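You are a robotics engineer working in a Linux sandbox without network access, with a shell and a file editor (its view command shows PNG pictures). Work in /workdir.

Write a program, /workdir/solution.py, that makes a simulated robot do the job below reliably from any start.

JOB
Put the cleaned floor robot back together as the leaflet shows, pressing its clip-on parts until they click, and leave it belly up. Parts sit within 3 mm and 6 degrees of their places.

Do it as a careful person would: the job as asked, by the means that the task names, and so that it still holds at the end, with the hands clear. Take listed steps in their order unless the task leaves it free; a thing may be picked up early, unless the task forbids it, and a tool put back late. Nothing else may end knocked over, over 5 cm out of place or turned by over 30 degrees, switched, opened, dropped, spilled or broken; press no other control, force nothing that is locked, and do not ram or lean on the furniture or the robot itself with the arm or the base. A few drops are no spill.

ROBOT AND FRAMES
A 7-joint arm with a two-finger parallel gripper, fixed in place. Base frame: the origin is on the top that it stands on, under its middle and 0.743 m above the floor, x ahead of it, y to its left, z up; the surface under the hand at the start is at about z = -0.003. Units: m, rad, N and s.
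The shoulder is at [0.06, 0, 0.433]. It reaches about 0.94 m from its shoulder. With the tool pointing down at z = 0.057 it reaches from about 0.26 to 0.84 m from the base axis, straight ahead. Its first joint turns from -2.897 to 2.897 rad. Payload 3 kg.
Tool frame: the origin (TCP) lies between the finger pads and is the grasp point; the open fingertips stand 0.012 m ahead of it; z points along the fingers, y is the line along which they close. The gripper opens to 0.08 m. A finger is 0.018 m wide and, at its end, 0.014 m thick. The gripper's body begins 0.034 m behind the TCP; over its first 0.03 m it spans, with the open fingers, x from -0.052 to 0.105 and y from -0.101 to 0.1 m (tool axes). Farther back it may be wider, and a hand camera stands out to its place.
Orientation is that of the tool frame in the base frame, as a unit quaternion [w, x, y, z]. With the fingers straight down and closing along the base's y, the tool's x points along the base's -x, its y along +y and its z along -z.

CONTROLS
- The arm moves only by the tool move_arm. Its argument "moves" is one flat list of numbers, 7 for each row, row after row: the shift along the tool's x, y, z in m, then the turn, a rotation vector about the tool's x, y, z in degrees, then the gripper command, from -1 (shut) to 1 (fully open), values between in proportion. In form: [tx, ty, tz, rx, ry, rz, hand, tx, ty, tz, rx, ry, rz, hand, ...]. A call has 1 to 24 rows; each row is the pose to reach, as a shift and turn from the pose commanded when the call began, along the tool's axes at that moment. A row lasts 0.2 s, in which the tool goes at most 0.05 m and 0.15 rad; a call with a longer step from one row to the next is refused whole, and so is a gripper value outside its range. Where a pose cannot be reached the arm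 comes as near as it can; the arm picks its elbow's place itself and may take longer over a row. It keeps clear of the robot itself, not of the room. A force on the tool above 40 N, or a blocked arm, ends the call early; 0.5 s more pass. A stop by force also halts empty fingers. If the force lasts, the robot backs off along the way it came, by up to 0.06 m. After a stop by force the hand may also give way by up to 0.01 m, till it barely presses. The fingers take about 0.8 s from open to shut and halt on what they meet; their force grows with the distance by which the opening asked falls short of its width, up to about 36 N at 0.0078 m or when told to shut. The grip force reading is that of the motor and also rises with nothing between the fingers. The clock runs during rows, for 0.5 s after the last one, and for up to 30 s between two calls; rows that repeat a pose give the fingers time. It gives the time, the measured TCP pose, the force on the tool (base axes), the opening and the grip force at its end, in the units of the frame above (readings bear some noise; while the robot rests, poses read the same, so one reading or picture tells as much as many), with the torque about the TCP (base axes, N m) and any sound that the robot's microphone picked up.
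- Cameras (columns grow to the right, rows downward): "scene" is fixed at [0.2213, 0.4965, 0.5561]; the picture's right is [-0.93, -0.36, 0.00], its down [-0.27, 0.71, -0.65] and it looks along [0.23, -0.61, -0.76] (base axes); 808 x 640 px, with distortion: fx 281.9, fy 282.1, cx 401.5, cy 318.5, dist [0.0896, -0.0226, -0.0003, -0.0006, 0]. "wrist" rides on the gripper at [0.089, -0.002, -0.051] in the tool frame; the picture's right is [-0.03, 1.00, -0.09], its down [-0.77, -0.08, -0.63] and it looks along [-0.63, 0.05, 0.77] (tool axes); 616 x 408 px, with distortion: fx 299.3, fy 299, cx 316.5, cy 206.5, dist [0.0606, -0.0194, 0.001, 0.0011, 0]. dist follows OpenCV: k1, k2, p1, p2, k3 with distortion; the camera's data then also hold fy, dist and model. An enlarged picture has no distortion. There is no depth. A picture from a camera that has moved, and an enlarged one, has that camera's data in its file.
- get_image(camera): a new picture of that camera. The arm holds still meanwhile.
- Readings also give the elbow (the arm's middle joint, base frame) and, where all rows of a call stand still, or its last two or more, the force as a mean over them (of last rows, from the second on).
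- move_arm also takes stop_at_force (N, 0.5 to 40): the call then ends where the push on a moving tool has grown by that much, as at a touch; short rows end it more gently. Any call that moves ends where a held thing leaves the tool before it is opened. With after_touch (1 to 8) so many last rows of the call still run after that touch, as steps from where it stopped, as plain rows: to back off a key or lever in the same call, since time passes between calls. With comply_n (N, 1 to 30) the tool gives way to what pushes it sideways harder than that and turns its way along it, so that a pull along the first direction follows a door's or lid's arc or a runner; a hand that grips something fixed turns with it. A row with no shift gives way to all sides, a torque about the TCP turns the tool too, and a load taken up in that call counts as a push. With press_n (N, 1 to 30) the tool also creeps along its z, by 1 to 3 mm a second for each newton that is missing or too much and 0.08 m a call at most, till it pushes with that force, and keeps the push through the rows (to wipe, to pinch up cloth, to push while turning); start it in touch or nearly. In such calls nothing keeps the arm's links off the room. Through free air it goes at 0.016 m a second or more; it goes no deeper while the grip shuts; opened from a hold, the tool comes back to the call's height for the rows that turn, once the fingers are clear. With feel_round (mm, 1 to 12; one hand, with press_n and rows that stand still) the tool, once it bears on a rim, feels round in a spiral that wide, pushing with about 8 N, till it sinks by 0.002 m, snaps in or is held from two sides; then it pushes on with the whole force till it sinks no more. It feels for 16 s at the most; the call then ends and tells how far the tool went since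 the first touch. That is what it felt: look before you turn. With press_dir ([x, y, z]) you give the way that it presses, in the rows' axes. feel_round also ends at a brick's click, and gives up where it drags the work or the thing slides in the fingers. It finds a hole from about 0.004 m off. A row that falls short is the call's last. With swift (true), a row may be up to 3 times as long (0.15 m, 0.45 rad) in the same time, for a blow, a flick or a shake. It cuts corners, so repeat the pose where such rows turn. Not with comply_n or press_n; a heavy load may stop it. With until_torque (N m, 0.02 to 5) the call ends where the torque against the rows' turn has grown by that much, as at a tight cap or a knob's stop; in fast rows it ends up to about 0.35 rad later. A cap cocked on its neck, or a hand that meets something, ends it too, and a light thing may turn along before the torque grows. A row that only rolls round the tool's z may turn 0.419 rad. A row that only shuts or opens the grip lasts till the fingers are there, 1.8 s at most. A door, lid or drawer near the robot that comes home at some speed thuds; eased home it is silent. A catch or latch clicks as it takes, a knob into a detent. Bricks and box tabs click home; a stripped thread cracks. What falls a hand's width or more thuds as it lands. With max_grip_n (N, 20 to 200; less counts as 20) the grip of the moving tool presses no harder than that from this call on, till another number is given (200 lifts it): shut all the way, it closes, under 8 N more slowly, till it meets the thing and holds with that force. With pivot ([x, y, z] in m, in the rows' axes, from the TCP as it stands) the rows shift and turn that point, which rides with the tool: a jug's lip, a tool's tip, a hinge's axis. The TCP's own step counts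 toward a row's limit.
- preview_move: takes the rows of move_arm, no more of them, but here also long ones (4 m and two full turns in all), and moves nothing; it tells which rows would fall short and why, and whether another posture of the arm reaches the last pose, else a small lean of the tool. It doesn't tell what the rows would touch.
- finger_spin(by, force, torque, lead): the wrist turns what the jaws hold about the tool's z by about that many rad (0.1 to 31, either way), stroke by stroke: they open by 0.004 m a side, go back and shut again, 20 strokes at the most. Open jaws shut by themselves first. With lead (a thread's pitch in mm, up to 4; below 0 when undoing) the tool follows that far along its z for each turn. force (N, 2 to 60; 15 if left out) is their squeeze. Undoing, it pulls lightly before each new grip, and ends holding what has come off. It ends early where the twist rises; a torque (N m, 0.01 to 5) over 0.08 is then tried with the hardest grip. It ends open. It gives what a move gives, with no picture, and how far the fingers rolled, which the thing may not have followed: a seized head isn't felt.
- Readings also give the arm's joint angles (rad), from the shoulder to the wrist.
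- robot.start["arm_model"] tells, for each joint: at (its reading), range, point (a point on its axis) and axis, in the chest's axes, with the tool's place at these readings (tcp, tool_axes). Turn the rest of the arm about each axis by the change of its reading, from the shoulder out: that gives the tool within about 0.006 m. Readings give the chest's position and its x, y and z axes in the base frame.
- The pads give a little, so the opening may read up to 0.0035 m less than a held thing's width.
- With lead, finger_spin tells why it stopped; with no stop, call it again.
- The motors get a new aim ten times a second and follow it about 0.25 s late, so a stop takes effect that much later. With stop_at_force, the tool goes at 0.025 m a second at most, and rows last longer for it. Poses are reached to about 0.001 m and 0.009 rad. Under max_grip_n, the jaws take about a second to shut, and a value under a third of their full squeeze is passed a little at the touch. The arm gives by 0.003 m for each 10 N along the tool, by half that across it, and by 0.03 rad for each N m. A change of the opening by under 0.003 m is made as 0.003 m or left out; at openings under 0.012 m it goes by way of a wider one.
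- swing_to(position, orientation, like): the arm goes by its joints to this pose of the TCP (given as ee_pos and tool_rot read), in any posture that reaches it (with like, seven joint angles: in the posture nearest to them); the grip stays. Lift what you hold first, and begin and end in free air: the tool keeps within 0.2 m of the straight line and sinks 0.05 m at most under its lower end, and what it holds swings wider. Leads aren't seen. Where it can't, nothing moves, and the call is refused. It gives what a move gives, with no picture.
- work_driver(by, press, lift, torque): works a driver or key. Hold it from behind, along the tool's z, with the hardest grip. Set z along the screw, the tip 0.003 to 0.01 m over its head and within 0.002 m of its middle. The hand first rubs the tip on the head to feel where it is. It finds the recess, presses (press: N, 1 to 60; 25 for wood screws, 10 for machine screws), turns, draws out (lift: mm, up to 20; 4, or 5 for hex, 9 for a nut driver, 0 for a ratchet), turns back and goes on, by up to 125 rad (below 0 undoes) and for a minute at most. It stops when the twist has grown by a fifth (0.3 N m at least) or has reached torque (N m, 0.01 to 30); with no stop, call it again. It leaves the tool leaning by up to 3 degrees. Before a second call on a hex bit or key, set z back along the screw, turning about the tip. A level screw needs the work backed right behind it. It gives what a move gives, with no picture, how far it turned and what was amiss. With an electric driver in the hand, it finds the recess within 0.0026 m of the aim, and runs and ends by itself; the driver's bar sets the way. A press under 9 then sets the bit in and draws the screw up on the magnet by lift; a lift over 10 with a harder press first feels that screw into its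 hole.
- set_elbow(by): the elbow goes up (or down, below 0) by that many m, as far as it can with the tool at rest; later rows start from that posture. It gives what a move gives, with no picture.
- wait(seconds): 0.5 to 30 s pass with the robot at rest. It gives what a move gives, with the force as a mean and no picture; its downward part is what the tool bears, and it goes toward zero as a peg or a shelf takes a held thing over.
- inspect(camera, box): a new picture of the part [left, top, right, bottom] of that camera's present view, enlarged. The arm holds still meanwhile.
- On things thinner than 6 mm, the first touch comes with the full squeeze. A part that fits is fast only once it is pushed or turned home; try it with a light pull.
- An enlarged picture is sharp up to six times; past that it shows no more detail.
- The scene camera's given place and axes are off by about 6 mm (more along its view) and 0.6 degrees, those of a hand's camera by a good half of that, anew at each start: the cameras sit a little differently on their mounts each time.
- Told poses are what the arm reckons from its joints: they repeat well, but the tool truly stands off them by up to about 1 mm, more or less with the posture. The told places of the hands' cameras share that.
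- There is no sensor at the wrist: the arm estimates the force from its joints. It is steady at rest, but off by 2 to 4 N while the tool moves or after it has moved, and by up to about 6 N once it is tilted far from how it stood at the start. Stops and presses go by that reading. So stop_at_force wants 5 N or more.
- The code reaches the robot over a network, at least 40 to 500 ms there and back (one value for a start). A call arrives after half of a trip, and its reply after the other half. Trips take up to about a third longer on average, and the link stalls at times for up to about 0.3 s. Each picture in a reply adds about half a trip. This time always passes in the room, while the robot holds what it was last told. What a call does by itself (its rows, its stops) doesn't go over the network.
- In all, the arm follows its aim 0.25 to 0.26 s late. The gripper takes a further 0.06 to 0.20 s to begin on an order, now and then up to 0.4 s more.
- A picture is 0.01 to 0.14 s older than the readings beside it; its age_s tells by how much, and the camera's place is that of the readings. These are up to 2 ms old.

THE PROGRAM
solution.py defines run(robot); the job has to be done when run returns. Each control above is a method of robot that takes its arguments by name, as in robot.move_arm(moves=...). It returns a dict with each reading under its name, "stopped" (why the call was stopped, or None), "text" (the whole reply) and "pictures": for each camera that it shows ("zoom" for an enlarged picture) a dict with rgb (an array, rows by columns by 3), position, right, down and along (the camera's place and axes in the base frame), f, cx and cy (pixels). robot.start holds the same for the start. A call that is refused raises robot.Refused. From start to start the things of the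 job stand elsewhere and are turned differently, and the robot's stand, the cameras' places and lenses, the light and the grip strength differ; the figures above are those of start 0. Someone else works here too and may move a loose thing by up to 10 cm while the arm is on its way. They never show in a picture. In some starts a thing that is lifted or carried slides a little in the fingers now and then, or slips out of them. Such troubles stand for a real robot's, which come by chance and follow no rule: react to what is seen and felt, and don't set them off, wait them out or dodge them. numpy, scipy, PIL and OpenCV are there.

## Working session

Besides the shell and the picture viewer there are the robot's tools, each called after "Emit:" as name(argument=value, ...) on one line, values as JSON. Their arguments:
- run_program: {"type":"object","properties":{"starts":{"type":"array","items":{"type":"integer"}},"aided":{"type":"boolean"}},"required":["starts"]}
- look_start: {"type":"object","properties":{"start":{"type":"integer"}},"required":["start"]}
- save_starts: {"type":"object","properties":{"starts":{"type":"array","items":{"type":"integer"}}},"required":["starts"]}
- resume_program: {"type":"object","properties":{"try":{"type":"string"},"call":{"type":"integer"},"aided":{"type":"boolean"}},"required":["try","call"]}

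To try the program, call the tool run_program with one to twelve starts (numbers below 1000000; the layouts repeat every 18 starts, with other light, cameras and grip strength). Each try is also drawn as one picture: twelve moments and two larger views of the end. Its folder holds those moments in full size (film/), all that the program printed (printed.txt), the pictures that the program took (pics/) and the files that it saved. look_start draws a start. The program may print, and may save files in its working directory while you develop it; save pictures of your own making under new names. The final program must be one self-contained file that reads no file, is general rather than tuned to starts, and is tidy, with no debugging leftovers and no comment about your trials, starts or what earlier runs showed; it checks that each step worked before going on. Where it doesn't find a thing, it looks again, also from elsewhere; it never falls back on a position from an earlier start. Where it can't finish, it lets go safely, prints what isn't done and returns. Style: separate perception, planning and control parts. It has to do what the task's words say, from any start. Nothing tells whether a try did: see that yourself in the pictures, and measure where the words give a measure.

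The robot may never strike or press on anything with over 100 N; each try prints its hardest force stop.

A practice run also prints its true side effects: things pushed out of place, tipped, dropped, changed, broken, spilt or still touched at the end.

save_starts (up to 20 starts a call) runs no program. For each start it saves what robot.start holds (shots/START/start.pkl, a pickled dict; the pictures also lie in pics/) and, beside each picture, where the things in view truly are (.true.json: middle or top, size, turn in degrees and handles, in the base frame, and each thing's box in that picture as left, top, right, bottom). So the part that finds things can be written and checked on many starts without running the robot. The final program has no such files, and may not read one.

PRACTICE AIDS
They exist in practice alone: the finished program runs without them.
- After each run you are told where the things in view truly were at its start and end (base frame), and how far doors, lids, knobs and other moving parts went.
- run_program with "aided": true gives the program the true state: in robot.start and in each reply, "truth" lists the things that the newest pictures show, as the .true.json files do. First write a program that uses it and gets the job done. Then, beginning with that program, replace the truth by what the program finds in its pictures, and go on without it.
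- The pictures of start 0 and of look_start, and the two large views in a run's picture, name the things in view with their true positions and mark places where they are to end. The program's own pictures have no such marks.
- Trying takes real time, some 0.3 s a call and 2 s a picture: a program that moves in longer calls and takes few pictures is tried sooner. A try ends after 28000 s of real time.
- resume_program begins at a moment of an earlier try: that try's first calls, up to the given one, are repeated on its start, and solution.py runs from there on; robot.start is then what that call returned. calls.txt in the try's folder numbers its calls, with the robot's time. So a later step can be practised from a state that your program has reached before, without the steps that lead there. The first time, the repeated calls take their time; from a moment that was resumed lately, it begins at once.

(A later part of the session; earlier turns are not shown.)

```bash
cd /workdir && ls && ls src dev runs | head -100 && wc -l src/* && cat build.py && cat src/a_geometry.py src/b_models.py
```

```text
all.txt
build.py
dev
lg
m0.png
m1.png
m2.png
pics
runs
shots
solution.py
src
start0
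v.png
v0.png
v1.png
v2.png
dev:
aid.py
aided.py
devlog.py
m1.py
m2.py
m3.py
m4.py
meas.py
mount7.npy
p1.py
p2.py
p3.py
plot.py
rep.py
show.py
truth.py
util.py
x1.py
x2.py
xlib.py

runs:
002_start1
003_start7
005_start7
006_start7
007_start7
008_start7
009_start7
010_start0
010_start14
011_start7
012_start7
013_start7
014_start0
015_start0
016_start0
017_start0
018_start18
018_start19
018_start20
018_start21
018_start22
018_start23
018_start24
018_start25
018_start26

src:
a_geometry.py
b_models.py
c_fitting.py
e_planning.py
f_control.py
g_job.py
  132 src/a_geometry.py
  313 src/b_models.py
  185 src/c_fitting.py
  303 src/e_planning.py
  105 src/f_control.py
  151 src/g_job.py
 1189 total
import sys,glob,re
src=''.join(open(f).read() for f in sorted(glob.glob('/workdir/src/[a-z]_*.py')))
if len(sys.argv)>1:
    src+='\n\n'+'\n'.join(open(f'/workdir/dev/{n}.py').read() for n in sys.argv[1:] if '/' not in n)
    src+='\nRESUME=%r\n'%next(('/workdir/'+n for n in sys.argv[1:] if '/' in n),None)
else:
    src=''.join(l for l in src.splitlines(True) if not l.rstrip().endswith('# DEV'))
compile(src,'solution.py','exec');open('/workdir/solution.py','w').write(src);print(len(src.splitlines()),'lines')
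"""Reassembles the floor robot in the order of its leaflet.

Perception fits edge models of the body and its parts to pictures of the hand camera, which
it calibrates on the body. Planning picks reachable, collision-free views, grasps and paths.
Control moves the arm. The job part strings these together and checks every step.
"""
from dataclasses import dataclass, field, replace
from functools import lru_cache
from itertools import product

import cv2
import numpy as np
from scipy.spatial.transform import Rotation

# ======================================================================================
# Geometry
# ======================================================================================

MM = 1e-3
EX, EY, EZ = np.eye(3)


def unit(v):
    v = np.asarray(v, float)
    return v / np.maximum(np.linalg.norm(v, axis=-1, keepdims=True), 1e-12)


def rotation(vector):
    return cv2.Rodrigues(np.asarray(vector, float))[0]


def rotation_vector(matrix):
    """Axis times angle of a rotation matrix, exact for small angles too."""
    half = 0.5 * (matrix - matrix.T)[[2, 0, 1], [1, 2, 0]]
    if np.trace(matrix) > 2.9999:
        return half
    return cv2.Rodrigues(np.ascontiguousarray(matrix))[0].ravel()


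def frame(position=(0, 0, 0), axes=None, yaw=0.0):
    """4 x 4 pose from a position and either a rotation matrix or a turn about z."""
    pose = np.eye(4)
    pose[:3, :3] = rotation(EZ * yaw) if axes is None else axes
    pose[:3, 3] = position
    return pose


def inverse(pose):
    return frame(-pose[:3, :3].T @ pose[:3, 3], pose[:3, :3].T)


def transform(pose, points):
    return np.asarray(points, float) @ pose[:3, :3].T + pose[:3, 3]


def shifted(pose, shift):
    return frame(pose[:3, 3] + shift, pose[:3, :3])


def yaw_of(pose):
    return np.arctan2(pose[1, 0], pose[0, 0])


def tilt_of(pose):
    return np.arccos(np.clip(pose[2, 2], -1, 1))


def wrap(angle, period=2 * np.pi):
    return (angle + period / 2) % period - period / 2


def distance(a, b):
    return np.linalg.norm(a[:3, 3] - b[:3, 3])


def angle_between(a, b):
    return np.arccos(np.clip((np.sum(a[:3, :3] * b[:3, :3]) - 1) / 2, -1, 1))


def swing(start, end):
    """Rotation vector of the shortest turn from one unit vector to another."""
    axis = np.cross(start, end)
    return unit(axis) * np.arctan2(np.linalg.norm(axis), np.dot(start, end))


@dataclass
class Solid:
    """A box, or a cylinder about its z, given by its pose and half sizes."""
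    pose: np.ndarray
    half: np.ndarray
    cylinder: bool = False

    def placed(self, pose, scale=1.0):
        local = frame(self.pose[:3, 3] * scale, self.pose[:3, :3])
        return Solid(pose @ local, self.half * scale, self.cylinder)

    def corners(self):
        return transform(self.pose, np.array(list(product((-1, 1), repeat=3))) * self.half)

    def distance_from(self, point):
        """A quick lower bound of one point's distance."""
        return (np.abs((point - self.pose[:3, 3]) @ self.pose[:3, :3]) - self.half).max()

    def gap(self, points):
        """Signed distance of points from the surface."""
        local = np.abs((points - self.pose[:3, 3]) @ self.pose[:3, :3])
        over = local - self.half
        if self.cylinder:
            over = np.c_[np.hypot(local[:, 0], local[:, 1]) - self.half[0], over[:, 2]]
        return np.linalg.norm(np.maximum(over, 0), axis=1) + np.minimum(over.max(1), 0)

    def hides(self, points, eye, grow=0.0):
        """Which points have this solid between them and the eye."""
        start = (points - self.pose[:3, 3]) @ self.pose[:3, :3]
        way = (eye - points) @ self.pose[:3, :3] + 1e-12
        half = self.half + grow
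        low, high = (-half - start) / way, (half - start) / way
        enter, leave = np.minimum(low, high).max(1), np.maximum(low, high).min(1)
        if self.cylinder:
            a = (way[:, :2] ** 2).sum(1)
            b = (way[:, :2] * start[:, :2]).sum(1)
            root = np.sqrt(np.maximum(b * b - a * ((start[:, :2] ** 2).sum(1) - half[0] ** 2), 0))
            enter, leave = np.maximum(enter, (-b - root) / a), np.minimum(leave, (root - b) / a)
        return (enter < leave) & (leave > 0) & (enter < 1)


def block(x, y, z):
    """Axis-aligned solid from three ranges in mm."""
    ranges = np.array([x, y, z], float) * MM
    return Solid(frame(ranges.mean(1)), np.abs(ranges[:, 1] - ranges[:, 0]) / 2)


# ======================================================================================
# Models of the kit, in mm at nominal size; one common scale is measured on the body
# ======================================================================================

class Shape:
    """Sampled edges and solids of a rigid thing. Its origin is the middle of its underside.

    A sample has a point, a tangent, the normals of the faces on either side, the radius to
    which the edge is rounded, a side (for a cylinder's outline), a contrast (1 where the
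    inside of a flat outline is the brighter side, -1 the darker, 0 either) and a weight.
    """

    def __init__(self, spacing=2.0):
        self.spacing = spacing
        self.samples = np.zeros((0, 18))
        self.solids = []

    def _add(self, points, tangent, face_a, face_b, radius=0.0, side=0, contrast=0, weight=1.0,
             owner=-1):
        rows = np.zeros((len(points), 18))
        rows[:, 0:3], rows[:, 3:6], rows[:, 6:9], rows[:, 9:12] = points * MM, tangent, face_a, face_b
        rows[:, 12:] = radius * MM, side, contrast, weight * self.spacing, owner, len(self.samples)
        self.samples = np.vstack([self.samples, rows])

    def line(self, start, end, face_a=EZ, face_b=EZ, **traits):
        start, end = np.array(start, float), np.array(end, float)
        count = int((np.linalg.norm(end - start) - 1) / self.spacing)
        if count > 0:
            along = (np.arange(count) - (count - 1) / 2)[:, None] * self.spacing
            tangent = unit(end - start)
            self._add((start + end) / 2 + along * tangent, tangent, face_a, face_b, **traits)
        return self

    def outline(self, corners, z, **traits):
        """A flat, closed polygon, given anticlockwise."""
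        for a, b in zip(corners, corners[1:] + corners[:1]):
            self.line((*a, z), (*b, z), **traits)
        return self

    def rectangle(self, centre, size, **traits):
        (x, y, z), w, h = centre, size[0] / 2, size[1] / 2
        corners = [(x - w, y - h), (x + w, y - h), (x + w, y + h), (x - w, y + h)]
        return self.outline(corners, z, **traits)

    def _spokes(self, radius, axes, arc=(0, 2 * np.pi)):
        count = max(10, int(radius * (arc[1] - arc[0]) / self.spacing))
        angle = arc[0] + (np.arange(count)[:, None] + 0.5) * (arc[1] - arc[0]) / count
        return np.cos(angle) * axes[:, 0] + np.sin(angle) * axes[:, 1]

    def circle(self, centre, radius, arc=(0, 2 * np.pi), **traits):
        out = self._spokes(radius, np.eye(3), arc)
        self._add(centre + out * radius, np.cross(EZ, out), EZ, EZ, **traits)
        return self

    def box(self, centre, size, radius=0.0, yaw=0.0, weight=1.0):
        axes = rotation(EZ * yaw).T
        core = axes * (np.array(size)[:, None] / 2 - radius)
        for k, a, b in product(range(3), (-1, 1), (-1, 1)):
            i, j = (k + 1) % 3, (k + 2) % 3
            middle = centre + a * core[i] + b * core[j]
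            self.line(middle - core[k], middle + core[k], a * axes[i], b * axes[j],
                      radius=radius, weight=weight, owner=len(self.solids))
        self.solids.append(Solid(frame(np.array(centre) * MM, yaw=yaw), np.array(size) * MM / 2))
        return self

    def cylinder(self, centre, axis, diameter, length, radius=0.0, weight=1.0, flank=1.0):
        axes = rotation(swing(EZ, axis))
        out = self._spokes(diameter / 2, axes)
        reach = axis * (length / 2 - radius)
        for end in (-1, 1):
            self._add(centre + end * reach + out * (diameter / 2 - radius), np.cross(axis, out),
                      out, end * axis, radius=radius, weight=weight, owner=len(self.solids))
            self.line(centre - reach, centre + reach, radius=diameter / 2, side=end,
                      weight=weight * flank, owner=len(self.solids))
        half = np.array([diameter, diameter, length]) * MM / 2
        self.solids.append(Solid(frame(np.array(centre) * MM, axes), half, True))
        return self

    def dome(self, centre, radius, weight=1.0):
        out = self._spokes(radius, np.eye(3))
        self._add(centre + 0 * out, np.cross(EZ, out), out, EZ, radius=radius, weight=weight,
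                  owner=len(self.solids))
        self.solids.append(Solid(frame(np.array(centre) * MM), np.full(3, 0.8 * radius * MM), True))
        return self

    def seen_from(self, eye):
        """Visible samples for an eye in this shape's frame: their indices, points and weights."""
        rows = self.samples
        points, tangent, face_a, face_b = rows[:, 0:3], rows[:, 3:6], rows[:, 6:9], rows[:, 9:12]
        radius, side, _, weight, owner = rows[:, 12:17].T
        sight = eye - points
        across = np.cross(tangent, sight)
        clear = np.linalg.norm(across, axis=1) > 1.5 * radius
        away = np.where(clear, np.linalg.norm(across, axis=1), 1.0)
        sees_a, sees_b = (sight * face_a).sum(1) > 0, (sight * face_b).sum(1) > 0
        outward = np.where(side != 0, side, np.sign((across * (face_a + face_b)).sum(1)))
        crease = sees_a & sees_b & (side == 0)
        grazing = unit(across) * (outward / np.sqrt(1 - (radius / away) ** 2))[:, None]
        points = points + radius[:, None] * np.where(crease[:, None], unit(face_a + face_b), grazing)
        weight = np.where(crease, weight / (1 + (radius / (0.5 * MM)) ** 2), weight)
        visible = (sees_a | sees_b | (side != 0)) & (weight > 0) & clear
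        for k, solid in enumerate(self.solids):
            visible &= (owner == k) | ~solid.hides(points, eye, -0.15 * MM)
        index = np.flatnonzero(visible)
        return index, points[index], weight[index]


DECK = 66.0


def body_shape():
    shape = Shape(spacing=3.0)
    shape.rectangle((0, 82, DECK), (110.8, 50.9))
    shape.rectangle((0, 12, DECK), (159.0, 74.9))
    shape.rectangle((0, 12, DECK - 3), (152, 61.9), contrast=-1)
    shape.rectangle((0, -70.1, DECK), (94.9, 74.9))
    half = [(13.9, -104.6), (13.9, -89.5), (38.4, -89.5), (38.4, -50.7), (13.9, -50.7), (13.9, -35.7)]
    shape.outline(half + [(-x, y) for x, y in half[::-1]], DECK - 3, contrast=-1)
    shape.rectangle((98.2, 98.1, DECK + 0.2), (50.3, 32.4), contrast=1)
    shape.circle((0, -127.3, DECK), 14.4)
    for side in (-1, 1):
        shape.rectangle((side * 126.2, 12, DECK), (31.8, 83.8))
        shape.rectangle((side * 93.1, 12, DECK), (17.8, 30.8))
        shape.rectangle((side * 34, -128.2, DECK + 0.6), (16.3, 20.3))
        shape.circle((side * 108.1, -104.2, DECK + 1.3), 13)
        for x, y in ((130.1, 76.1), (68, 64.1), (62.1, -44.1), (130.2, -62.1)):
            shape.circle((side * x, y, DECK + 0.4), 2.9, weight=0.5)
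        shape.circle((side * 108.1, -104.2, DECK + 11.2), 2.9, weight=0.5)
        shape.circle((side * 60, 129.1, DECK + 8), 2.9, weight=0.5)
    return shape


def body_hull():
    """The body as an obstacle: a square with round corners, and its pegs."""
    shape = Shape().box((0, 0, DECK / 2), (300, 170, DECK)).box((0, 0, DECK / 2), (170, 300, DECK))
    for side in (-1, 1):
        for y in (-85, 85):
            shape.cylinder((side * 85, y, DECK / 2), EZ, 130, DECK)
        shape.cylinder((side * 108.1, -104.2, DECK + 5.6), EZ, 6, 11.2)
        shape.cylinder((side * 60, 129.1, DECK + 4), EZ, 6, 8)
    return shape


def battery_shape():
    return Shape().box((0, 0, 19), (76, 38, 38), 2.5).rectangle((0, 0, 38), (52.5, 23.5), contrast=1)


def cover_shape():
    return Shape().box((0, 0, 1.5), (94, 74, 3), 0.7).box((0, 0, 9), (40, 12, 12), 2)


def roller_shape():
    shape = Shape().cylinder((0, 0, 16), EX, 26, 146, 1, flank=0.2)
    for end in (-1, 1):
        shape.cylinder((end * 86.25, 0, 16), EX, 7, 26.5, weight=2)
    return shape


def clip_shape():
    return Shape(1.0).box((0, 0, 9), (30, 17, 18), 1.2)


def guard_shape():
    shape = Shape().box((0, 0, 17.3), (14, 32, 11.4), 2).box((0, 0, 10.6), (16, 62, 2), 0.3, weight=0.5)
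    for side in (-1, 1):
        shape.box((0, side * 33.5, 5.25), (158, 7, 10.5), 0.6)
        shape.box((side * 77, 0, 5.25), (4.2, 60, 10.5), 0.6)
        shape.box((side * 42, 0, 10.6), (4, 62, 2), 0.3, weight=0.5)
    return shape


def wheel_shape():
    shape = Shape().box((0, 0, 22), (82.9, 30.9, 44), 1.7)
    return shape.cylinder((0, 0, 34), EY, 63, 18, 1, weight=0.3, flank=0)


def dust_box_shape():
    shape = Shape().box((0, 0, 23), (110, 50, 46), 0.3)
    return shape.rectangle((0, 0, 46), (104.4, 44.4))


def mesh_shape():
    shape = Shape().box((0, 0, 2.4), (102, 42, 4.8), 0.8).box((0, 0, 11.5), (32, 8, 13), 1.5)
    return shape.rectangle((0, 0, 4.8), (94, 34))


def filter_shape():
    shape = Shape().box((0, 0, 11.1), (110, 50, 9.8), 1.1).box((0, 0, 3), (103, 43, 6), 0.5, weight=0.5)
    return shape.rectangle((0, 0, 16.7), (101.4, 42), contrast=1, weight=0.5)


def mop_shape():
    return Shape().box((0, 0, 13.4), (190, 32, 5.2), 2).box((0, 0, 5.4), (190, 32, 10.8), weight=0.5)


def side_brush_shape():
    shape = Shape(1.0).cylinder((0, 0, 13), EZ, 24, 5.6, 1.3).cylinder((0, 0, 5.2), EZ, 24, 10.4)
    for yaw in np.radians([0, 120, 240]):
        turn = rotation(EZ * yaw)
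        shape.box(turn @ (18, 0, 5.6), (16, 5, 3.6), 0.8, yaw)
        for side in (-1, 1):
            ends = [turn @ (28, -side * 0.9, 5.5), turn @ (50, -side * 3.6, 5.5)]
            shape.line(*ends[::side], contrast=-1, weight=0.3)
    return shape


def caster_shape():
    shape = Shape(1.0).cylinder((0, 0, 12), EZ, 27.8, 24, 2)
    return shape.circle((0, 0, 32.4), 5, weight=0.5).dome((0, 0, 22.5), 11, 0.5)



@dataclass
class Grip:
    """A way to take a part: the direction in which the jaws close, the width between them,
    the height of the fingertips and the places (x, y) along the part that will do.
    A grip that cannot seat the part serves to fetch it from an awkward spot."""
    closing: float
    width: float
    tip: float
    places: tuple = ((0, 0),)
    seats: bool = True


@dataclass(eq=False)
class Kind:
    """A kind of part. `period` is the turn after which it looks the same, `seats` are its
    places (x, y, turn) in the body. Its underside is at `entry` as it meets the rim of its
    seat and at `home` once it sits; the fingertips have to stay above `floor`."""
    name: str
    shape: Shape
    period: float
    seats: list
    entry: float
    home: float
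    floor: float
    grips: list


ALONG, ACROSS, HALF_TURN = 0.0, np.pi / 2, np.pi
OFF_CENTRE = ((0, 0), (20, 0), (-20, 0), (40, 0), (-40, 0))
BODY, BODY_HULL = body_shape(), body_hull()

BATTERY = Kind("battery pack", battery_shape(), HALF_TURN, [(0, -70.1, 0)], 63, 25, 63,
               [Grip(ACROSS, 38, 26), Grip(ALONG, 76, 26),
                Grip(ACROSS, 38, 20, OFF_CENTRE[1:3], seats=False)])
COVER = Kind("battery cover", cover_shape(), HALF_TURN, [(0, -70.1, 0)], 66, 63, 66,
             [Grip(ACROSS, 12, 5.5), Grip(ALONG, 40, 5.5)])
ROLLER = Kind("brush roller", roller_shape(), HALF_TURN, [(0, 12, 0)], 53.5, 41, 63,
              [Grip(ACROSS, 31, 11.5), Grip(ACROSS, 31, 8, OFF_CENTRE[1:], seats=False)])
CLIP = Kind("axle clip", clip_shape(), HALF_TURN, [(-93.1, 12, ACROSS), (93.1, 12, ACROSS)], 66, 61, 66,
            [Grip(ACROSS, 17, 7.5), Grip(ALONG, 30, 7.5)])
GUARD = Kind("brush guard", guard_shape(), HALF_TURN, [(0, 12, 0)], 66, 63, 66,
             [Grip(ALONG, 14, 13.6), Grip(ACROSS, 32, 13.6)])
WHEEL = Kind("wheel module", wheel_shape(), HALF_TURN, [(-126.2, 12, ACROSS), (126.2, 12, ACROSS)], 66, 23, 66,
             [Grip(ACROSS, 18, 48)])
DUST_BOX = Kind("dust box", dust_box_shape(), HALF_TURN, [(0, 82, 0)], 66, 32, 66,
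                [Grip(ACROSS, 50, 36), Grip(ACROSS, 50, 30, OFF_CENTRE[1:], seats=False),
                 Grip(ALONG, 2.8, 32, ((53.6, 0), (-53.6, 0)), seats=False)])
MESH = Kind("mesh screen", mesh_shape(), HALF_TURN, [(0, 82, 0)], 78, 52, 56,
            [Grip(ALONG, 32, 7.5), Grip(ACROSS, 8, 7.5, seats=False)])
FILTER = Kind("pleated filter", filter_shape(), HALF_TURN, [(0, 82, 0)], 78, 72, 78,
              [Grip(ACROSS, 50, 8.5), Grip(ACROSS, 50, 6, OFF_CENTRE[1:], seats=False)])
MOP = Kind("mop plate", mop_shape(), HALF_TURN, [(0, 129.1, 0)], 74, 66, 66,
           [Grip(ACROSS, 32, 4), Grip(ACROSS, 32, 4, OFF_CENTRE[1:], seats=False)])
SIDE_BRUSH = Kind("side brush", side_brush_shape(), 2 * np.pi / 3, [(-108.1, -104.2, 0), (108.1, -104.2, 0)],
                  77.2, 67.3, 67.3, [Grip(turn, 24, 8.8) for turn in np.radians([30, 90, 150])])
CASTER = Kind("ball caster", caster_shape(), np.pi / 6, [(0, -127.3, 0)], 66, 50, 66,
              [Grip(turn, 27.8, 16) for turn in np.radians(range(0, 180, 30))])

LEAFLET_ORDER = [BATTERY, COVER, ROLLER, CLIP, GUARD, WHEEL, DUST_BOX, MESH, FILTER, MOP, SIDE_BRUSH, CASTER]


@dataclass(eq=False)
class Part:
    kind: Kind
    pose: np.ndarray
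    seat: tuple = None


class World:
    """What is known of the bench."""
    STAND = [block((-210, 152), (-128, 218), (82, 102)),
             Solid(frame((0, 0, 0.04)), np.array([0.122, 0.122, 0.05]), True),
             Solid(frame((0.06, 0, 0.32)), np.array([0.085, 0.085, 0.22]), True),
             Solid(frame((-0.155, 0.175, 0.6)), np.array([0.04, 0.04, 0.5]), True)]

    def __init__(self):
        self.body, self.scale = np.eye(4), 1.0
        self.parts, self.clutter = [], []

    def in_body(self, x, y, z, yaw=0.0):
        return self.body @ frame(np.array([x, y, z]) * MM * self.scale, yaw=yaw)

    def free_seats(self, kind):
        taken = [part.seat[:2] for part in self.parts if part.kind is kind and part.seat]
        return [seat for seat in kind.seats if seat[:2] not in taken]

    def solids_of(self, shape, pose):
        return [solid.placed(pose, self.scale) for solid in shape.solids]

    def corners_of(self, shape, pose):
        return np.vstack([solid.corners() for solid in self.solids_of(shape, pose)])

    def solids(self, without=None):
        """Everything that stands on the bench."""
        found = self.STAND + self.clutter + self.solids_of(BODY_HULL, self.body)
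        for part in self.parts:
            if part is not without:
                found = found + self.solids_of(part.kind.shape, part.pose)
        return found
```

```bash
cd /workdir && cat src/c_fitting.py src/e_planning.py
```

```text
# ======================================================================================
# Perception: pictures and model fitting
# ======================================================================================

def told_pose(picture):
    """The camera's pose as the robot reports it."""
    u, _, vt = np.linalg.svd(np.c_[picture["right"], picture["down"], picture["along"]])
    return frame(picture["position"], u @ vt)


class View:
    """An undistorted picture. `mount` is the shared correction of the camera's told pose,
    `screens` are solids in the base frame that may hide things."""

    def __init__(self, picture, mount, screens=()):
        self.rgb = np.asarray(picture["rgb"])
        self.f, self.centre = picture["f"], np.array([picture["cx"], picture["cy"]])
        self.told, self.mount, self.screens = told_pose(picture), mount, list(screens)
        self._blurred = {}

    @property
    def pose(self):
        return self.told @ self.mount

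    def project(self, points):
        """Pixels and depths of points in the base frame."""
        local = transform(inverse(self.pose), points)
        depth = np.maximum(local[..., 2], 1e-6)
        return local[..., :2] / depth[..., None] * self.f + self.centre, depth

    def shows(self, points, border=3):
        pixels, _ = self.project(points)
        size = np.array(self.rgb.shape[1::-1])
        inside = ((pixels > border) & (pixels < size - 1 - border)).all(1)
        for solid in self.screens:
            inside[inside] = ~solid.hides(points[inside], self.pose[:3, 3])
        return inside

    def tones(self, blur):
        """Square-root tones, which even out the grain, smoothed by about `blur` pixels."""
        level = int(np.clip(np.round(2 * np.log2(max(blur, 0.5))), -1, 8))
        if level not in self._blurred:
            tones = np.sqrt((self.rgb.astype(np.float32) + 8) / 263)
            self._blurred[level] = cv2.GaussianBlur(tones, (0, 0), 2 ** (level / 2))
        return self._blurred[level]


def sample(image, pixels):
    flat = pixels.reshape(len(pixels), -1, 2).astype(np.float32)
    values = cv2.remap(image, flat, None, cv2.INTER_LINEAR, borderMode=cv2.BORDER_REPLICATE)
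    return values.reshape(pixels.shape[:-1] + image.shape[2:])


class EdgeMatch:
    """Picture edges found across the visible edges of a shape, within `reach` metres of them."""
    STEPS = 10

    def __init__(self, view, shape, pose, scale, reach, screens):
        eye = view.pose[:3, 3]
        index, local, weight = shape.seen_from(transform(inverse(pose), eye) / scale)
        points = transform(pose, local * scale)
        keep = view.shows(points)
        for solid in screens:
            keep &= ~solid.hides(points, eye, MM)
        self.view, self.index, self.points = view, index[keep], points[keep]
        self.in_sight = weight[keep].sum() / max(weight.sum(), 1e-9)
        self.weight = weight[keep]
        if keep.any():
            self._search(shape.samples[self.index], pose, reach)

    def _search(self, rows, pose, reach):
        view = self.view
        pixels, depth = view.project(self.points)
        self.pixel_size = depth / view.f
        along = view.project(self.points + 1e-4 * rows[:, 3:6] @ pose[:3, :3].T)[0] - pixels
        self.weight = self.weight * np.minimum(np.linalg.norm(along, axis=1) * self.pixel_size / 1e-4, 1)
        along = unit(along)
        normal = np.c_[-along[:, 1], along[:, 0]]
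        self.in_camera = np.c_[normal, -(normal * (pixels - view.centre)).sum(1) / view.f]
        self.direction = self.in_camera @ view.pose[:3, :3].T

        step = np.maximum(reach / self.STEPS / self.pixel_size, 0.6)
        ticks = np.arange(-self.STEPS - 2, self.STEPS + 3)
        grid = (ticks[:, None, None] * normal[:, None, None]
                + np.array([-3, -1.5, 0, 1.5, 3])[:, None] * along[:, None, None])
        profile = sample(view.tones(0.8 * np.median(step)),
                         pixels[:, None, None] + grid * step[:, None, None, None]).mean(2)
        change = profile[:, 2:] - profile[:, :-2]
        slope = np.sqrt((change ** 2).mean(2))
        before, middle, after = slope[:, :-2], slope[:, 1:-1], slope[:, 2:]
        peak = (middle >= before) & (middle > after) & (change[:, 1:-1].sum(2) * rows[:, 14:15] <= 0)
        fine = 0.5 * (after - before) / np.maximum(2 * middle - before - after, 1e-9)
        self.offset = (ticks[2:-2] + np.clip(fine, -0.5, 0.5)) * (step * self.pixel_size)[:, None]
        self.strength = (peak * middle ** 2 / (middle ** 2 + 0.015 ** 2)
                         * np.sqrt(middle / (middle.max(1, keepdims=True) + 1e-9)))

    def pull(self, moved, spread):
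        """Per sample that has moved by `moved`: how far off its edge is and how sure that is."""
        spread = np.hypot(spread, 0.5 * self.pixel_size)
        gap = self.offset - np.reshape(moved, (-1, 1))
        vote = self.strength * np.exp(-0.5 * (gap / spread[:, None]) ** 2)
        total = vote.sum(1)
        return (vote * gap).sum(1) / (total + 1e-9), total / (total + 0.15), spread


@dataclass
class Fit:
    """A fitted pose; `support` is the share of the visible edges that the pictures bear out."""
    pose: np.ndarray
    scale: float
    support: float = 0.0
    in_sight: float = 0.0
    matches: list = field(default_factory=list)


FLAT = (0.02, 0.02, 0.005, 0.003, 0.003, 0.3)
FREE = (0.02, 0.02, 0.01, 0.15, 0.15, 0.3)
MOUNT_SLACK = (0.004, 0.004, 0.004, 0.008, 0.008, 0.008)
STATION_SLACK = 0.25 * MM


def fit_shape(shape, views, pose, scale, slack=FREE, reaches=(6, 4, 2.5, 1.5, 0.8), screens=(),
              scale_slack=0.0, calibrate=False, pivot=None):
    """Moves a shape's pose till its edges lie on those in the views.

    `slack` is how far the pose may be off along and about the axes of `pivot`, a frame that rides
    with the shape (its own by default); `reaches` are the search widths in mm. With `calibrate` the camera mount shared by the views is corrected too.
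    Each place from which pictures were taken may be off a little, as the arm's poses are.
    """
    places = [tuple(np.round(view.told[:3, 3] / 0.005)) for view in views]
    stations = list(dict.fromkeys(places))
    prior = np.r_[slack, scale_slack, np.array(MOUNT_SLACK) * calibrate,
                  [STATION_SLACK * (len(stations) > 1)] * (3 * len(stations))]
    total = np.zeros(len(prior))
    pivot = pose if pivot is None else pivot
    on_pivot = inverse(pivot) @ pose
    for reach in reaches:
        matches, jacobians = [], []
        for view, place in zip(views, places):
            match = EdgeMatch(view, shape, pose, scale, reach * MM, screens)
            if len(match.index):
                matches.append(match)
                jacobians.append(edge_jacobian(match, pivot, scale, stations.index(place), len(prior)) * prior)
        if not matches:
            return Fit(pose, scale)
        step = np.zeros(len(prior))
        for spread in reach * MM * np.array([0.5, 0.5, 0.4, 0.33, 0.27, 0.22, 0.22]):
            normal, force = np.eye(len(prior)), -(total + step)
            for match, jacobian in zip(matches, jacobians):
                gap, sure, noise = match.pull(jacobian @ step, spread)
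                weighted = jacobian.T * (match.weight * sure / noise ** 2 / 8)
                normal, force = normal + weighted @ jacobian, force + weighted @ gap
            step += np.linalg.solve(normal, force)
        total += step
        step = step * prior
        pivot = pivot @ frame(step[:3], rotation(step[3:6]))
        pose = pivot @ on_pivot
        scale += step[6]
        if calibrate:
            views[0].mount[:] = views[0].mount @ frame(step[7:10], rotation(step[10:13]))
    return judge(shape, views, pose, scale, screens, max(reaches[-1], 1.5))


def edge_jacobian(match, pivot, scale, station, size):
    """How the samples move across their edges with pose, scale, camera mount and station."""
    lever, across = transform(inverse(pivot), match.points), match.direction @ pivot[:3, :3]
    in_camera = transform(inverse(match.view.pose), match.points)
    jacobian = np.zeros((len(lever), size))
    jacobian[:, :13] = np.c_[across, np.cross(lever, across), (lever * across).sum(1) / scale,
                             -match.in_camera, -np.cross(in_camera, match.in_camera)]
    jacobian[:, 13 + 3 * station:16 + 3 * station] = match.direction
    return jacobian


def judge(shape, views, pose, scale, screens=(), reach=1.5):
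    """How well the views bear out a shape at a pose."""
    matches = [EdgeMatch(view, shape, pose, scale, reach * MM, screens) for view in views]
    matches = [match for match in matches if len(match.index)]
    if not matches:
        return Fit(pose, scale)
    found = sum((match.pull(0.0, 0.2 * reach * MM)[1] * match.weight).sum() for match in matches)
    support = 1.15 * found / sum(match.weight.sum() for match in matches)
    return Fit(pose, scale, support, max(match.in_sight for match in matches), matches)


# ======================================================================================
# Planning: reach, clearance, routes, viewpoints and grasps
# ======================================================================================

FULL_OPENING = 0.08
TIP_AHEAD = 12 * MM
HOVER = 28.0
DOWN = np.diag([-1.0, 1.0, -1.0])
PALM = [block((-22, 22), (-102, 102), (-50, -34)), block((-33, 33), (-102, 102), (-110, -50)),
        block((-53, -30), (-18, 18), (-88, -46)), block((72, 112), (-20, 20), (-88, -44)),
        block((30, 90), (-14, 14), (-115, -75)),
        Solid(frame((0, 0, -0.16)), np.array([0.055, 0.055, 0.05]), True)]


def fingers(opening):
    """The fingers in the tool frame: each is a tip and a shank that slants outward."""
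    solids = []
    for side in (-1, 1):
        pad = frame((0, side * opening / 2, 0))
        shank = frame(np.array([0, side * 13.5, -21]) * MM, rotation(EX * side * 0.5))
        solids += [block((-9, 9), (0, side * 14.5), (-9, 12)).placed(pad),
                   Solid(pad @ shank, np.array([10, 7.5, 16]) * MM)]
    return solids


def skin(solids, spacing):
    """Points spread over the surfaces of solids."""
    points = []
    for solid in solids:
        ticks = [np.linspace(-1, 1, int(2 * half / spacing) + 2) for half in solid.half]
        grid = np.stack(np.meshgrid(*ticks), -1).reshape(-1, 3)
        grid = grid[np.abs(grid).max(1) == 1]
        if solid.cylinder:
            grid[:, :2] = unit(grid[:, :2]) * np.abs(grid[:, :2]).max(1, keepdims=True)
        points.append(transform(solid.pose, grid * solid.half))
    return np.vstack(points)


def clearance(points, obstacles, enough=0.03):
    """The least distance of points from obstacles, as far as it is under `enough`."""
    middle = points.mean(0)
    radius = np.linalg.norm(points - middle, axis=1).max()
    for solid in obstacles:
        if solid.distance_from(middle) < radius + enough:
            enough = min(enough, solid.gap(points).min())
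    return enough


PALM_SKIN = skin(PALM, 0.014)


@lru_cache(maxsize=None)
def finger_skin(opening):
    return skin(fingers(opening), 0.005)


class Kinematics:
    """Joint angles for poses of the tool, from the robot's own arm model. Besides the plain,
    elbow-up posture there are two with the wrist turned over, which reach close to the base."""
    PLAIN, POSTURES = 0.0, (0.0, 2.6, -2.6)
    EASE = np.array([1, 1, 0.5, 1, 0.3, 1, 1])

    def __init__(self, start):
        model = start["arm_model"]
        chest = frame(start["chest position"], np.array(start["chest axes"]).T)
        self.at = np.array(model["at"])
        self.points, self.axes = transform(chest, model["point"]), unit(model["axis"]) @ chest[:3, :3].T
        self.tool = chest @ frame(model["tcp"], np.array(model["tool_axes"]).T)
        self.shoulder = self.points[0] * (1, 1, 0)
        self.low, self.high = (np.array(model["range"]) + (0.1, -0.1)).T
        self.low[3] = 0.62
        self.middle_roll = -(self.low[6] + self.high[6]) / 2

    def chain(self, joints):
        """The tool's pose, and a point and the axis of every joint."""
        turn, shift, points, axes = np.eye(3), np.zeros(3), [], []
        for point, axis, angle in zip(self.points, self.axes, joints - self.at):
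            points.append(turn @ point + shift)
            axes.append(turn @ axis)
            turn = turn @ rotation(axis * angle)
            shift = points[-1] - turn @ point
        return frame(shift, turn) @ self.tool, np.array(points), np.array(axes)

    def solve(self, pose, posture=PLAIN):
        """Joint angles for a pose, or None if it is out of easy reach in that posture."""
        radius, azimuth, *_, roll = self.to_polar(pose)
        low, high = self.low.copy(), self.high.copy()
        play = 0.2 if posture else 0.8
        low[4], high[4] = posture - play, posture + play
        if posture:
            radius, roll = radius + 0.17, self.middle_roll + wrap(roll + posture - self.middle_roll)
        joints = np.array([azimuth, 1.6 * radius - 0.2, 0, 3.4 - 2.5 * radius, posture, 0.5 * (not posture), -roll])
        for _ in range(20):
            joints = np.clip(joints, low, high)
            tool, points, axes = self.chain(joints)
            error = np.r_[pose[:3, 3] - tool[:3, 3], 0.3 * rotation_vector(pose[:3, :3] @ tool[:3, :3].T)]
            if np.linalg.norm(error) < MM:
                return joints
            jacobian = np.r_[np.cross(axes, tool[:3, 3] - points).T, 0.3 * axes.T] * self.EASE
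            step = self.EASE * (jacobian.T @ np.linalg.solve(jacobian @ jacobian.T + 1e-4 * np.eye(6), error))
            joints = joints + step * min(1, 0.5 / np.abs(step).max())
        return None

    def forearm(self, joints):
        """Points along the middle of the links from the elbow to the hand."""
        points = self.chain(joints)[1]
        return np.vstack([np.linspace(points[3], points[5], 8), points[6] + 0.5 * (points[5] - points[6])])

    def to_polar(self, pose):
        """The tool's radius, azimuth and height, its lean (two values) and its roll."""
        x, y, z = pose[:3, 3] - self.shoulder
        azimuth = np.arctan2(y, x)
        axes = rotation(-EZ * azimuth) @ pose[:3, :3]
        lean = swing(-EZ, axes[:, 2])
        roll = yaw_of(rotation(-lean) @ axes @ DOWN)
        return np.array([np.hypot(x, y), azimuth, z, *lean[:2], self.middle_roll + wrap(roll - self.middle_roll)])

    def from_polar(self, polar):
        radius, azimuth, z, *lean, roll = polar
        turn = rotation(EZ * azimuth)
        return frame(self.shoulder + turn @ (radius, 0, z), turn @ rotation((*lean, 0)) @ rotation(EZ * roll) @ DOWN)


@dataclass(eq=False)
class Grasp:
    """The tool's pose in the part's frame, with the width held and the opening on the way in.
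    `deepest` is the height to which the part can be lowered into its seat while held so."""
    pose: np.ndarray
    width: float
    seats: bool
    deepest: float
    cost: float
    opening: float = FULL_OPENING


def grasps_of(kind, scale):
    """All grasps of a kind of part, the plainest first."""
    grasps = []
    for rank, grip in enumerate(kind.grips):
        for place, flip, pitch in product(grip.places, (0, np.pi), np.radians(range(-50, 51, 10))):
            lowest = TIP_AHEAD * np.cos(pitch) + 9 * MM * abs(np.sin(pitch))
            position = np.array([*place, grip.tip]) * MM * scale + lowest * EZ
            axes = rotation(EZ * (grip.closing + flip - np.pi / 2)) @ DOWN @ rotation(EY * pitch)
            seats = grip.seats and pitch == 0
            cost = 0.1 * min(rank, 1) + 1.0 * (not seats) + abs(pitch) + 0.01 * np.hypot(*place)
            deepest = max(kind.home, kind.floor + 1.5 - grip.tip)
            grasps.append(Grasp(frame(position, axes), grip.width * MM * scale, seats, deepest, cost))
    return sorted(grasps, key=lambda grasp: grasp.cost)


def steps_between(corners, longest):
    """Joint angles along straight legs, no further apart than `longest`, without the first."""
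    for start, end in zip(corners, corners[1:]):
        if np.abs(end - start).max() > 0.01:
            yield from np.linspace(start, end, int((np.abs(end - start) / longest).max()) + 2)[1:]


def backed_off(pose, length):
    return shifted(pose, -length * pose[:3, 2])


@dataclass
class Stance:
    """A pose of the tool with the joint angles by which to reach it."""
    pose: np.ndarray
    joints: np.ndarray


class Planner:
    APPROACH = 0.045
    FOREARM_RADIUS = 0.065

    def __init__(self, start, world, camera_in_tool):
        self.kinematics, self.world, self.camera_in_tool = Kinematics(start), world, camera_in_tool

    def obstacles(self, without=None):
        ground = self.world.body[2, 3] - 0.008
        return self.world.solids(without) + [Solid(frame((0, 0, ground - 0.5)), np.array([2, 2, 0.5]))]

    def forearm_clearance(self, joints):
        tall = self.world.STAND + self.world.clutter
        return clearance(self.kinematics.forearm(joints), tall, 0.1) - self.FOREARM_RADIUS

    def stance(self, *poses, postures=Kinematics.POSTURES):
        """A stance at the first pose from which the others are within reach too, or None."""
        for posture in postures:
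            for pose in poses[::-1]:
                joints = self.kinematics.solve(pose, posture)
                if joints is None or self.forearm_clearance(joints) < 0:
                    break
            else:
                return Stance(poses[0], joints)
        return None

    def stance_at(self, joints):
        return Stance(self.kinematics.chain(joints)[0], joints)

    def detours(self, start, goal):
        """Lists of joint angles to pass on the way, from none to a high arc near the base."""
        kinematics = self.kinematics
        yield []
        ends = [kinematics.to_polar(kinematics.chain(joints)[0]) for joints in (start, goal)]
        postures = [min(kinematics.POSTURES, key=lambda p: abs(p - joints[4])) for joints in (start, goal)]
        for height in max(end[2] for end in ends) + np.arange(0, 0.36, 0.03):
            raised = [kinematics.solve(kinematics.from_polar(np.r_[end[:2], min(height, 0.2 if p else 1), end[3:]]), p)
                      for end, p in zip(ends, postures)]
            yield from ([raised[0]], [raised[1]], raised)
            for outermost in (0.7, 0.4):
                upright = [kinematics.solve(kinematics.from_polar(
                    (np.clip(end[0], 0.36, outermost), end[1], height, 0, 0, np.clip(end[5], -1.9, 3.4)))) for end in ends]
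                yield from (upright, [raised[0], *upright], [*upright, raised[1]], [raised[0], *upright, raised[1]])

    def route(self, start, goal, opening, load=None, without=None):
        """Stances that lead from the joint angles `start` to the stance `goal`, as low as is clear
        for the hand and for the points of its load. None if there is no clear way."""
        obstacles = self.obstacles(without)
        points = np.vstack([PALM_SKIN, finger_skin(round(opening, 3))[::3]] + ([] if load is None else [load]))

        def room(joints):
            hand = transform(self.kinematics.chain(joints)[0], points)
            return min(clearance(hand, obstacles), self.forearm_clearance(joints) + 0.01)

        wanted = min(room(start), room(goal.joints))
        wanted -= 0.3 * abs(wanted) + MM
        best, most = None, min(0.0, wanted)
        for vias in self.detours(start, goal.joints):
            if any(via is None for via in vias):
                continue
            corners, least = [start, *vias, goal.joints], np.inf
            for joints in steps_between(corners, np.array([0.06, 0.04, 0.06, 0.06, 0.15, 0.1, 0.2])):
                least = min(least, room(joints))
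                if least < most:
                    break
            else:
                best, most = corners, least
                if least >= wanted:
                    break
        if best is None:
            return None
        stops = list(steps_between(best, np.array([1.2, 1.2, 2, 2, 7, 2, 7])))[:-1]
        return [self.stance_at(joints) for joints in stops] + [goal]

    def aim(self, target, heading, slant, away):
        """The tool's pose that has the camera look at a target, `slant` off the vertical."""
        axes = rotation(EZ * heading) @ rotation(-EY * slant) @ np.c_[EY, EX, -EZ]
        return frame(target - away * axes[:, 2], axes @ rotation(-EX * 0.12)) @ inverse(self.camera_in_tool)

    def viewpoints(self, points, away=0.22, heading=None, slants=(0.25, 0.5, 0, 0.75)):
        """Clear stances from which the camera sees all these points, if possible along `heading`."""
        target, obstacles = points.mean(0), self.obstacles()
        if heading is None:
            heading = self.kinematics.to_polar(frame(target, DOWN))[1]
        screens = self.world.STAND + self.world.clutter
        hand = np.vstack([PALM_SKIN, finger_skin(FULL_OPENING)])
        for farther, slant, turn in product((0, 0.08, 0.2), slants, (0, 0.8, -0.8, 1.5, -1.5, 2.3, -2.3, 3.1)):
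            pose = self.aim(target, heading + turn, slant, away + farther)
            eye = (pose @ self.camera_in_tool)[:3, 3]
            if any(solid.hides(points, eye).any() for solid in screens):
                continue
            stance = self.stance(pose)
            if stance and clearance(transform(pose, hand), obstacles) > 0.025:
                yield stance

    def crowding(self, pose, opening, obstacles):
        """A cost for how near the hand comes to things on its straight way to a pose."""
        way = [backed_off(pose, length) for length in np.linspace(0, self.APPROACH, 4)]
        palm = clearance(np.vstack([transform(step, PALM_SKIN) for step in way[::3]]), obstacles, 0.012)
        tips = clearance(np.vstack([transform(step, finger_skin(opening)) for step in way]), obstacles, 0.004)
        return 2 * (1 - palm / 0.012) ** 2 + (1 - tips / 0.004) ** 2

    def choose_grasp(self, part, usable):
        """The best grasp of a part where it lies, among those that `usable` lets pass."""
        obstacles = self.obstacles(part)
        best, least = None, 6.0
        for grasp in grasps_of(part.kind, self.world.scale):
            pose = part.pose @ grasp.pose
            stance = grasp.cost < least and pose[2, 2] < -0.5 and self.stance(backed_off(pose, self.APPROACH), pose)
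            if not stance:
                continue
            cost = grasp.cost + 0.03 * abs(stance.joints[6]) + 0.05 * abs(stance.joints[4])
            for spare, unease in ((0.016, 0), (0.009, 0.15), (0.005, 0.4)):
                opening = round(min(grasp.width + spare, FULL_OPENING), 3)
                total = cost + unease + self.crowding(pose, opening, obstacles)
                if total < least and usable(grasp):
                    best, least = replace(grasp, opening=opening, cost=total), total
        return best

    def choose_seat(self, part, grasp):
        """The free seat (x, y, turn) into which a part goes most easily in this grasp, or None."""
        kind, obstacles = part.kind, self.obstacles(part)
        best, least = None, np.inf
        for (x, y, yaw), turn in product(self.world.free_seats(kind), np.arange(0, 6.28, kind.period)):
            above, lowest = (self.world.in_body(x, y, z, yaw + turn) @ grasp.pose
                             for z in (kind.entry + HOVER, grasp.deepest))
            stance = self.stance(above, lowest)
            room = clearance(transform(lowest, PALM_SKIN), obstacles, 0.02)
            if stance and room > 0.004:
                cost = 0.1 * abs(stance.joints[4]) + 0.05 * abs(stance.joints[6]) - 30 * room
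                if cost < least:
                    best, least = (x, y, yaw + turn), cost
        return best
```

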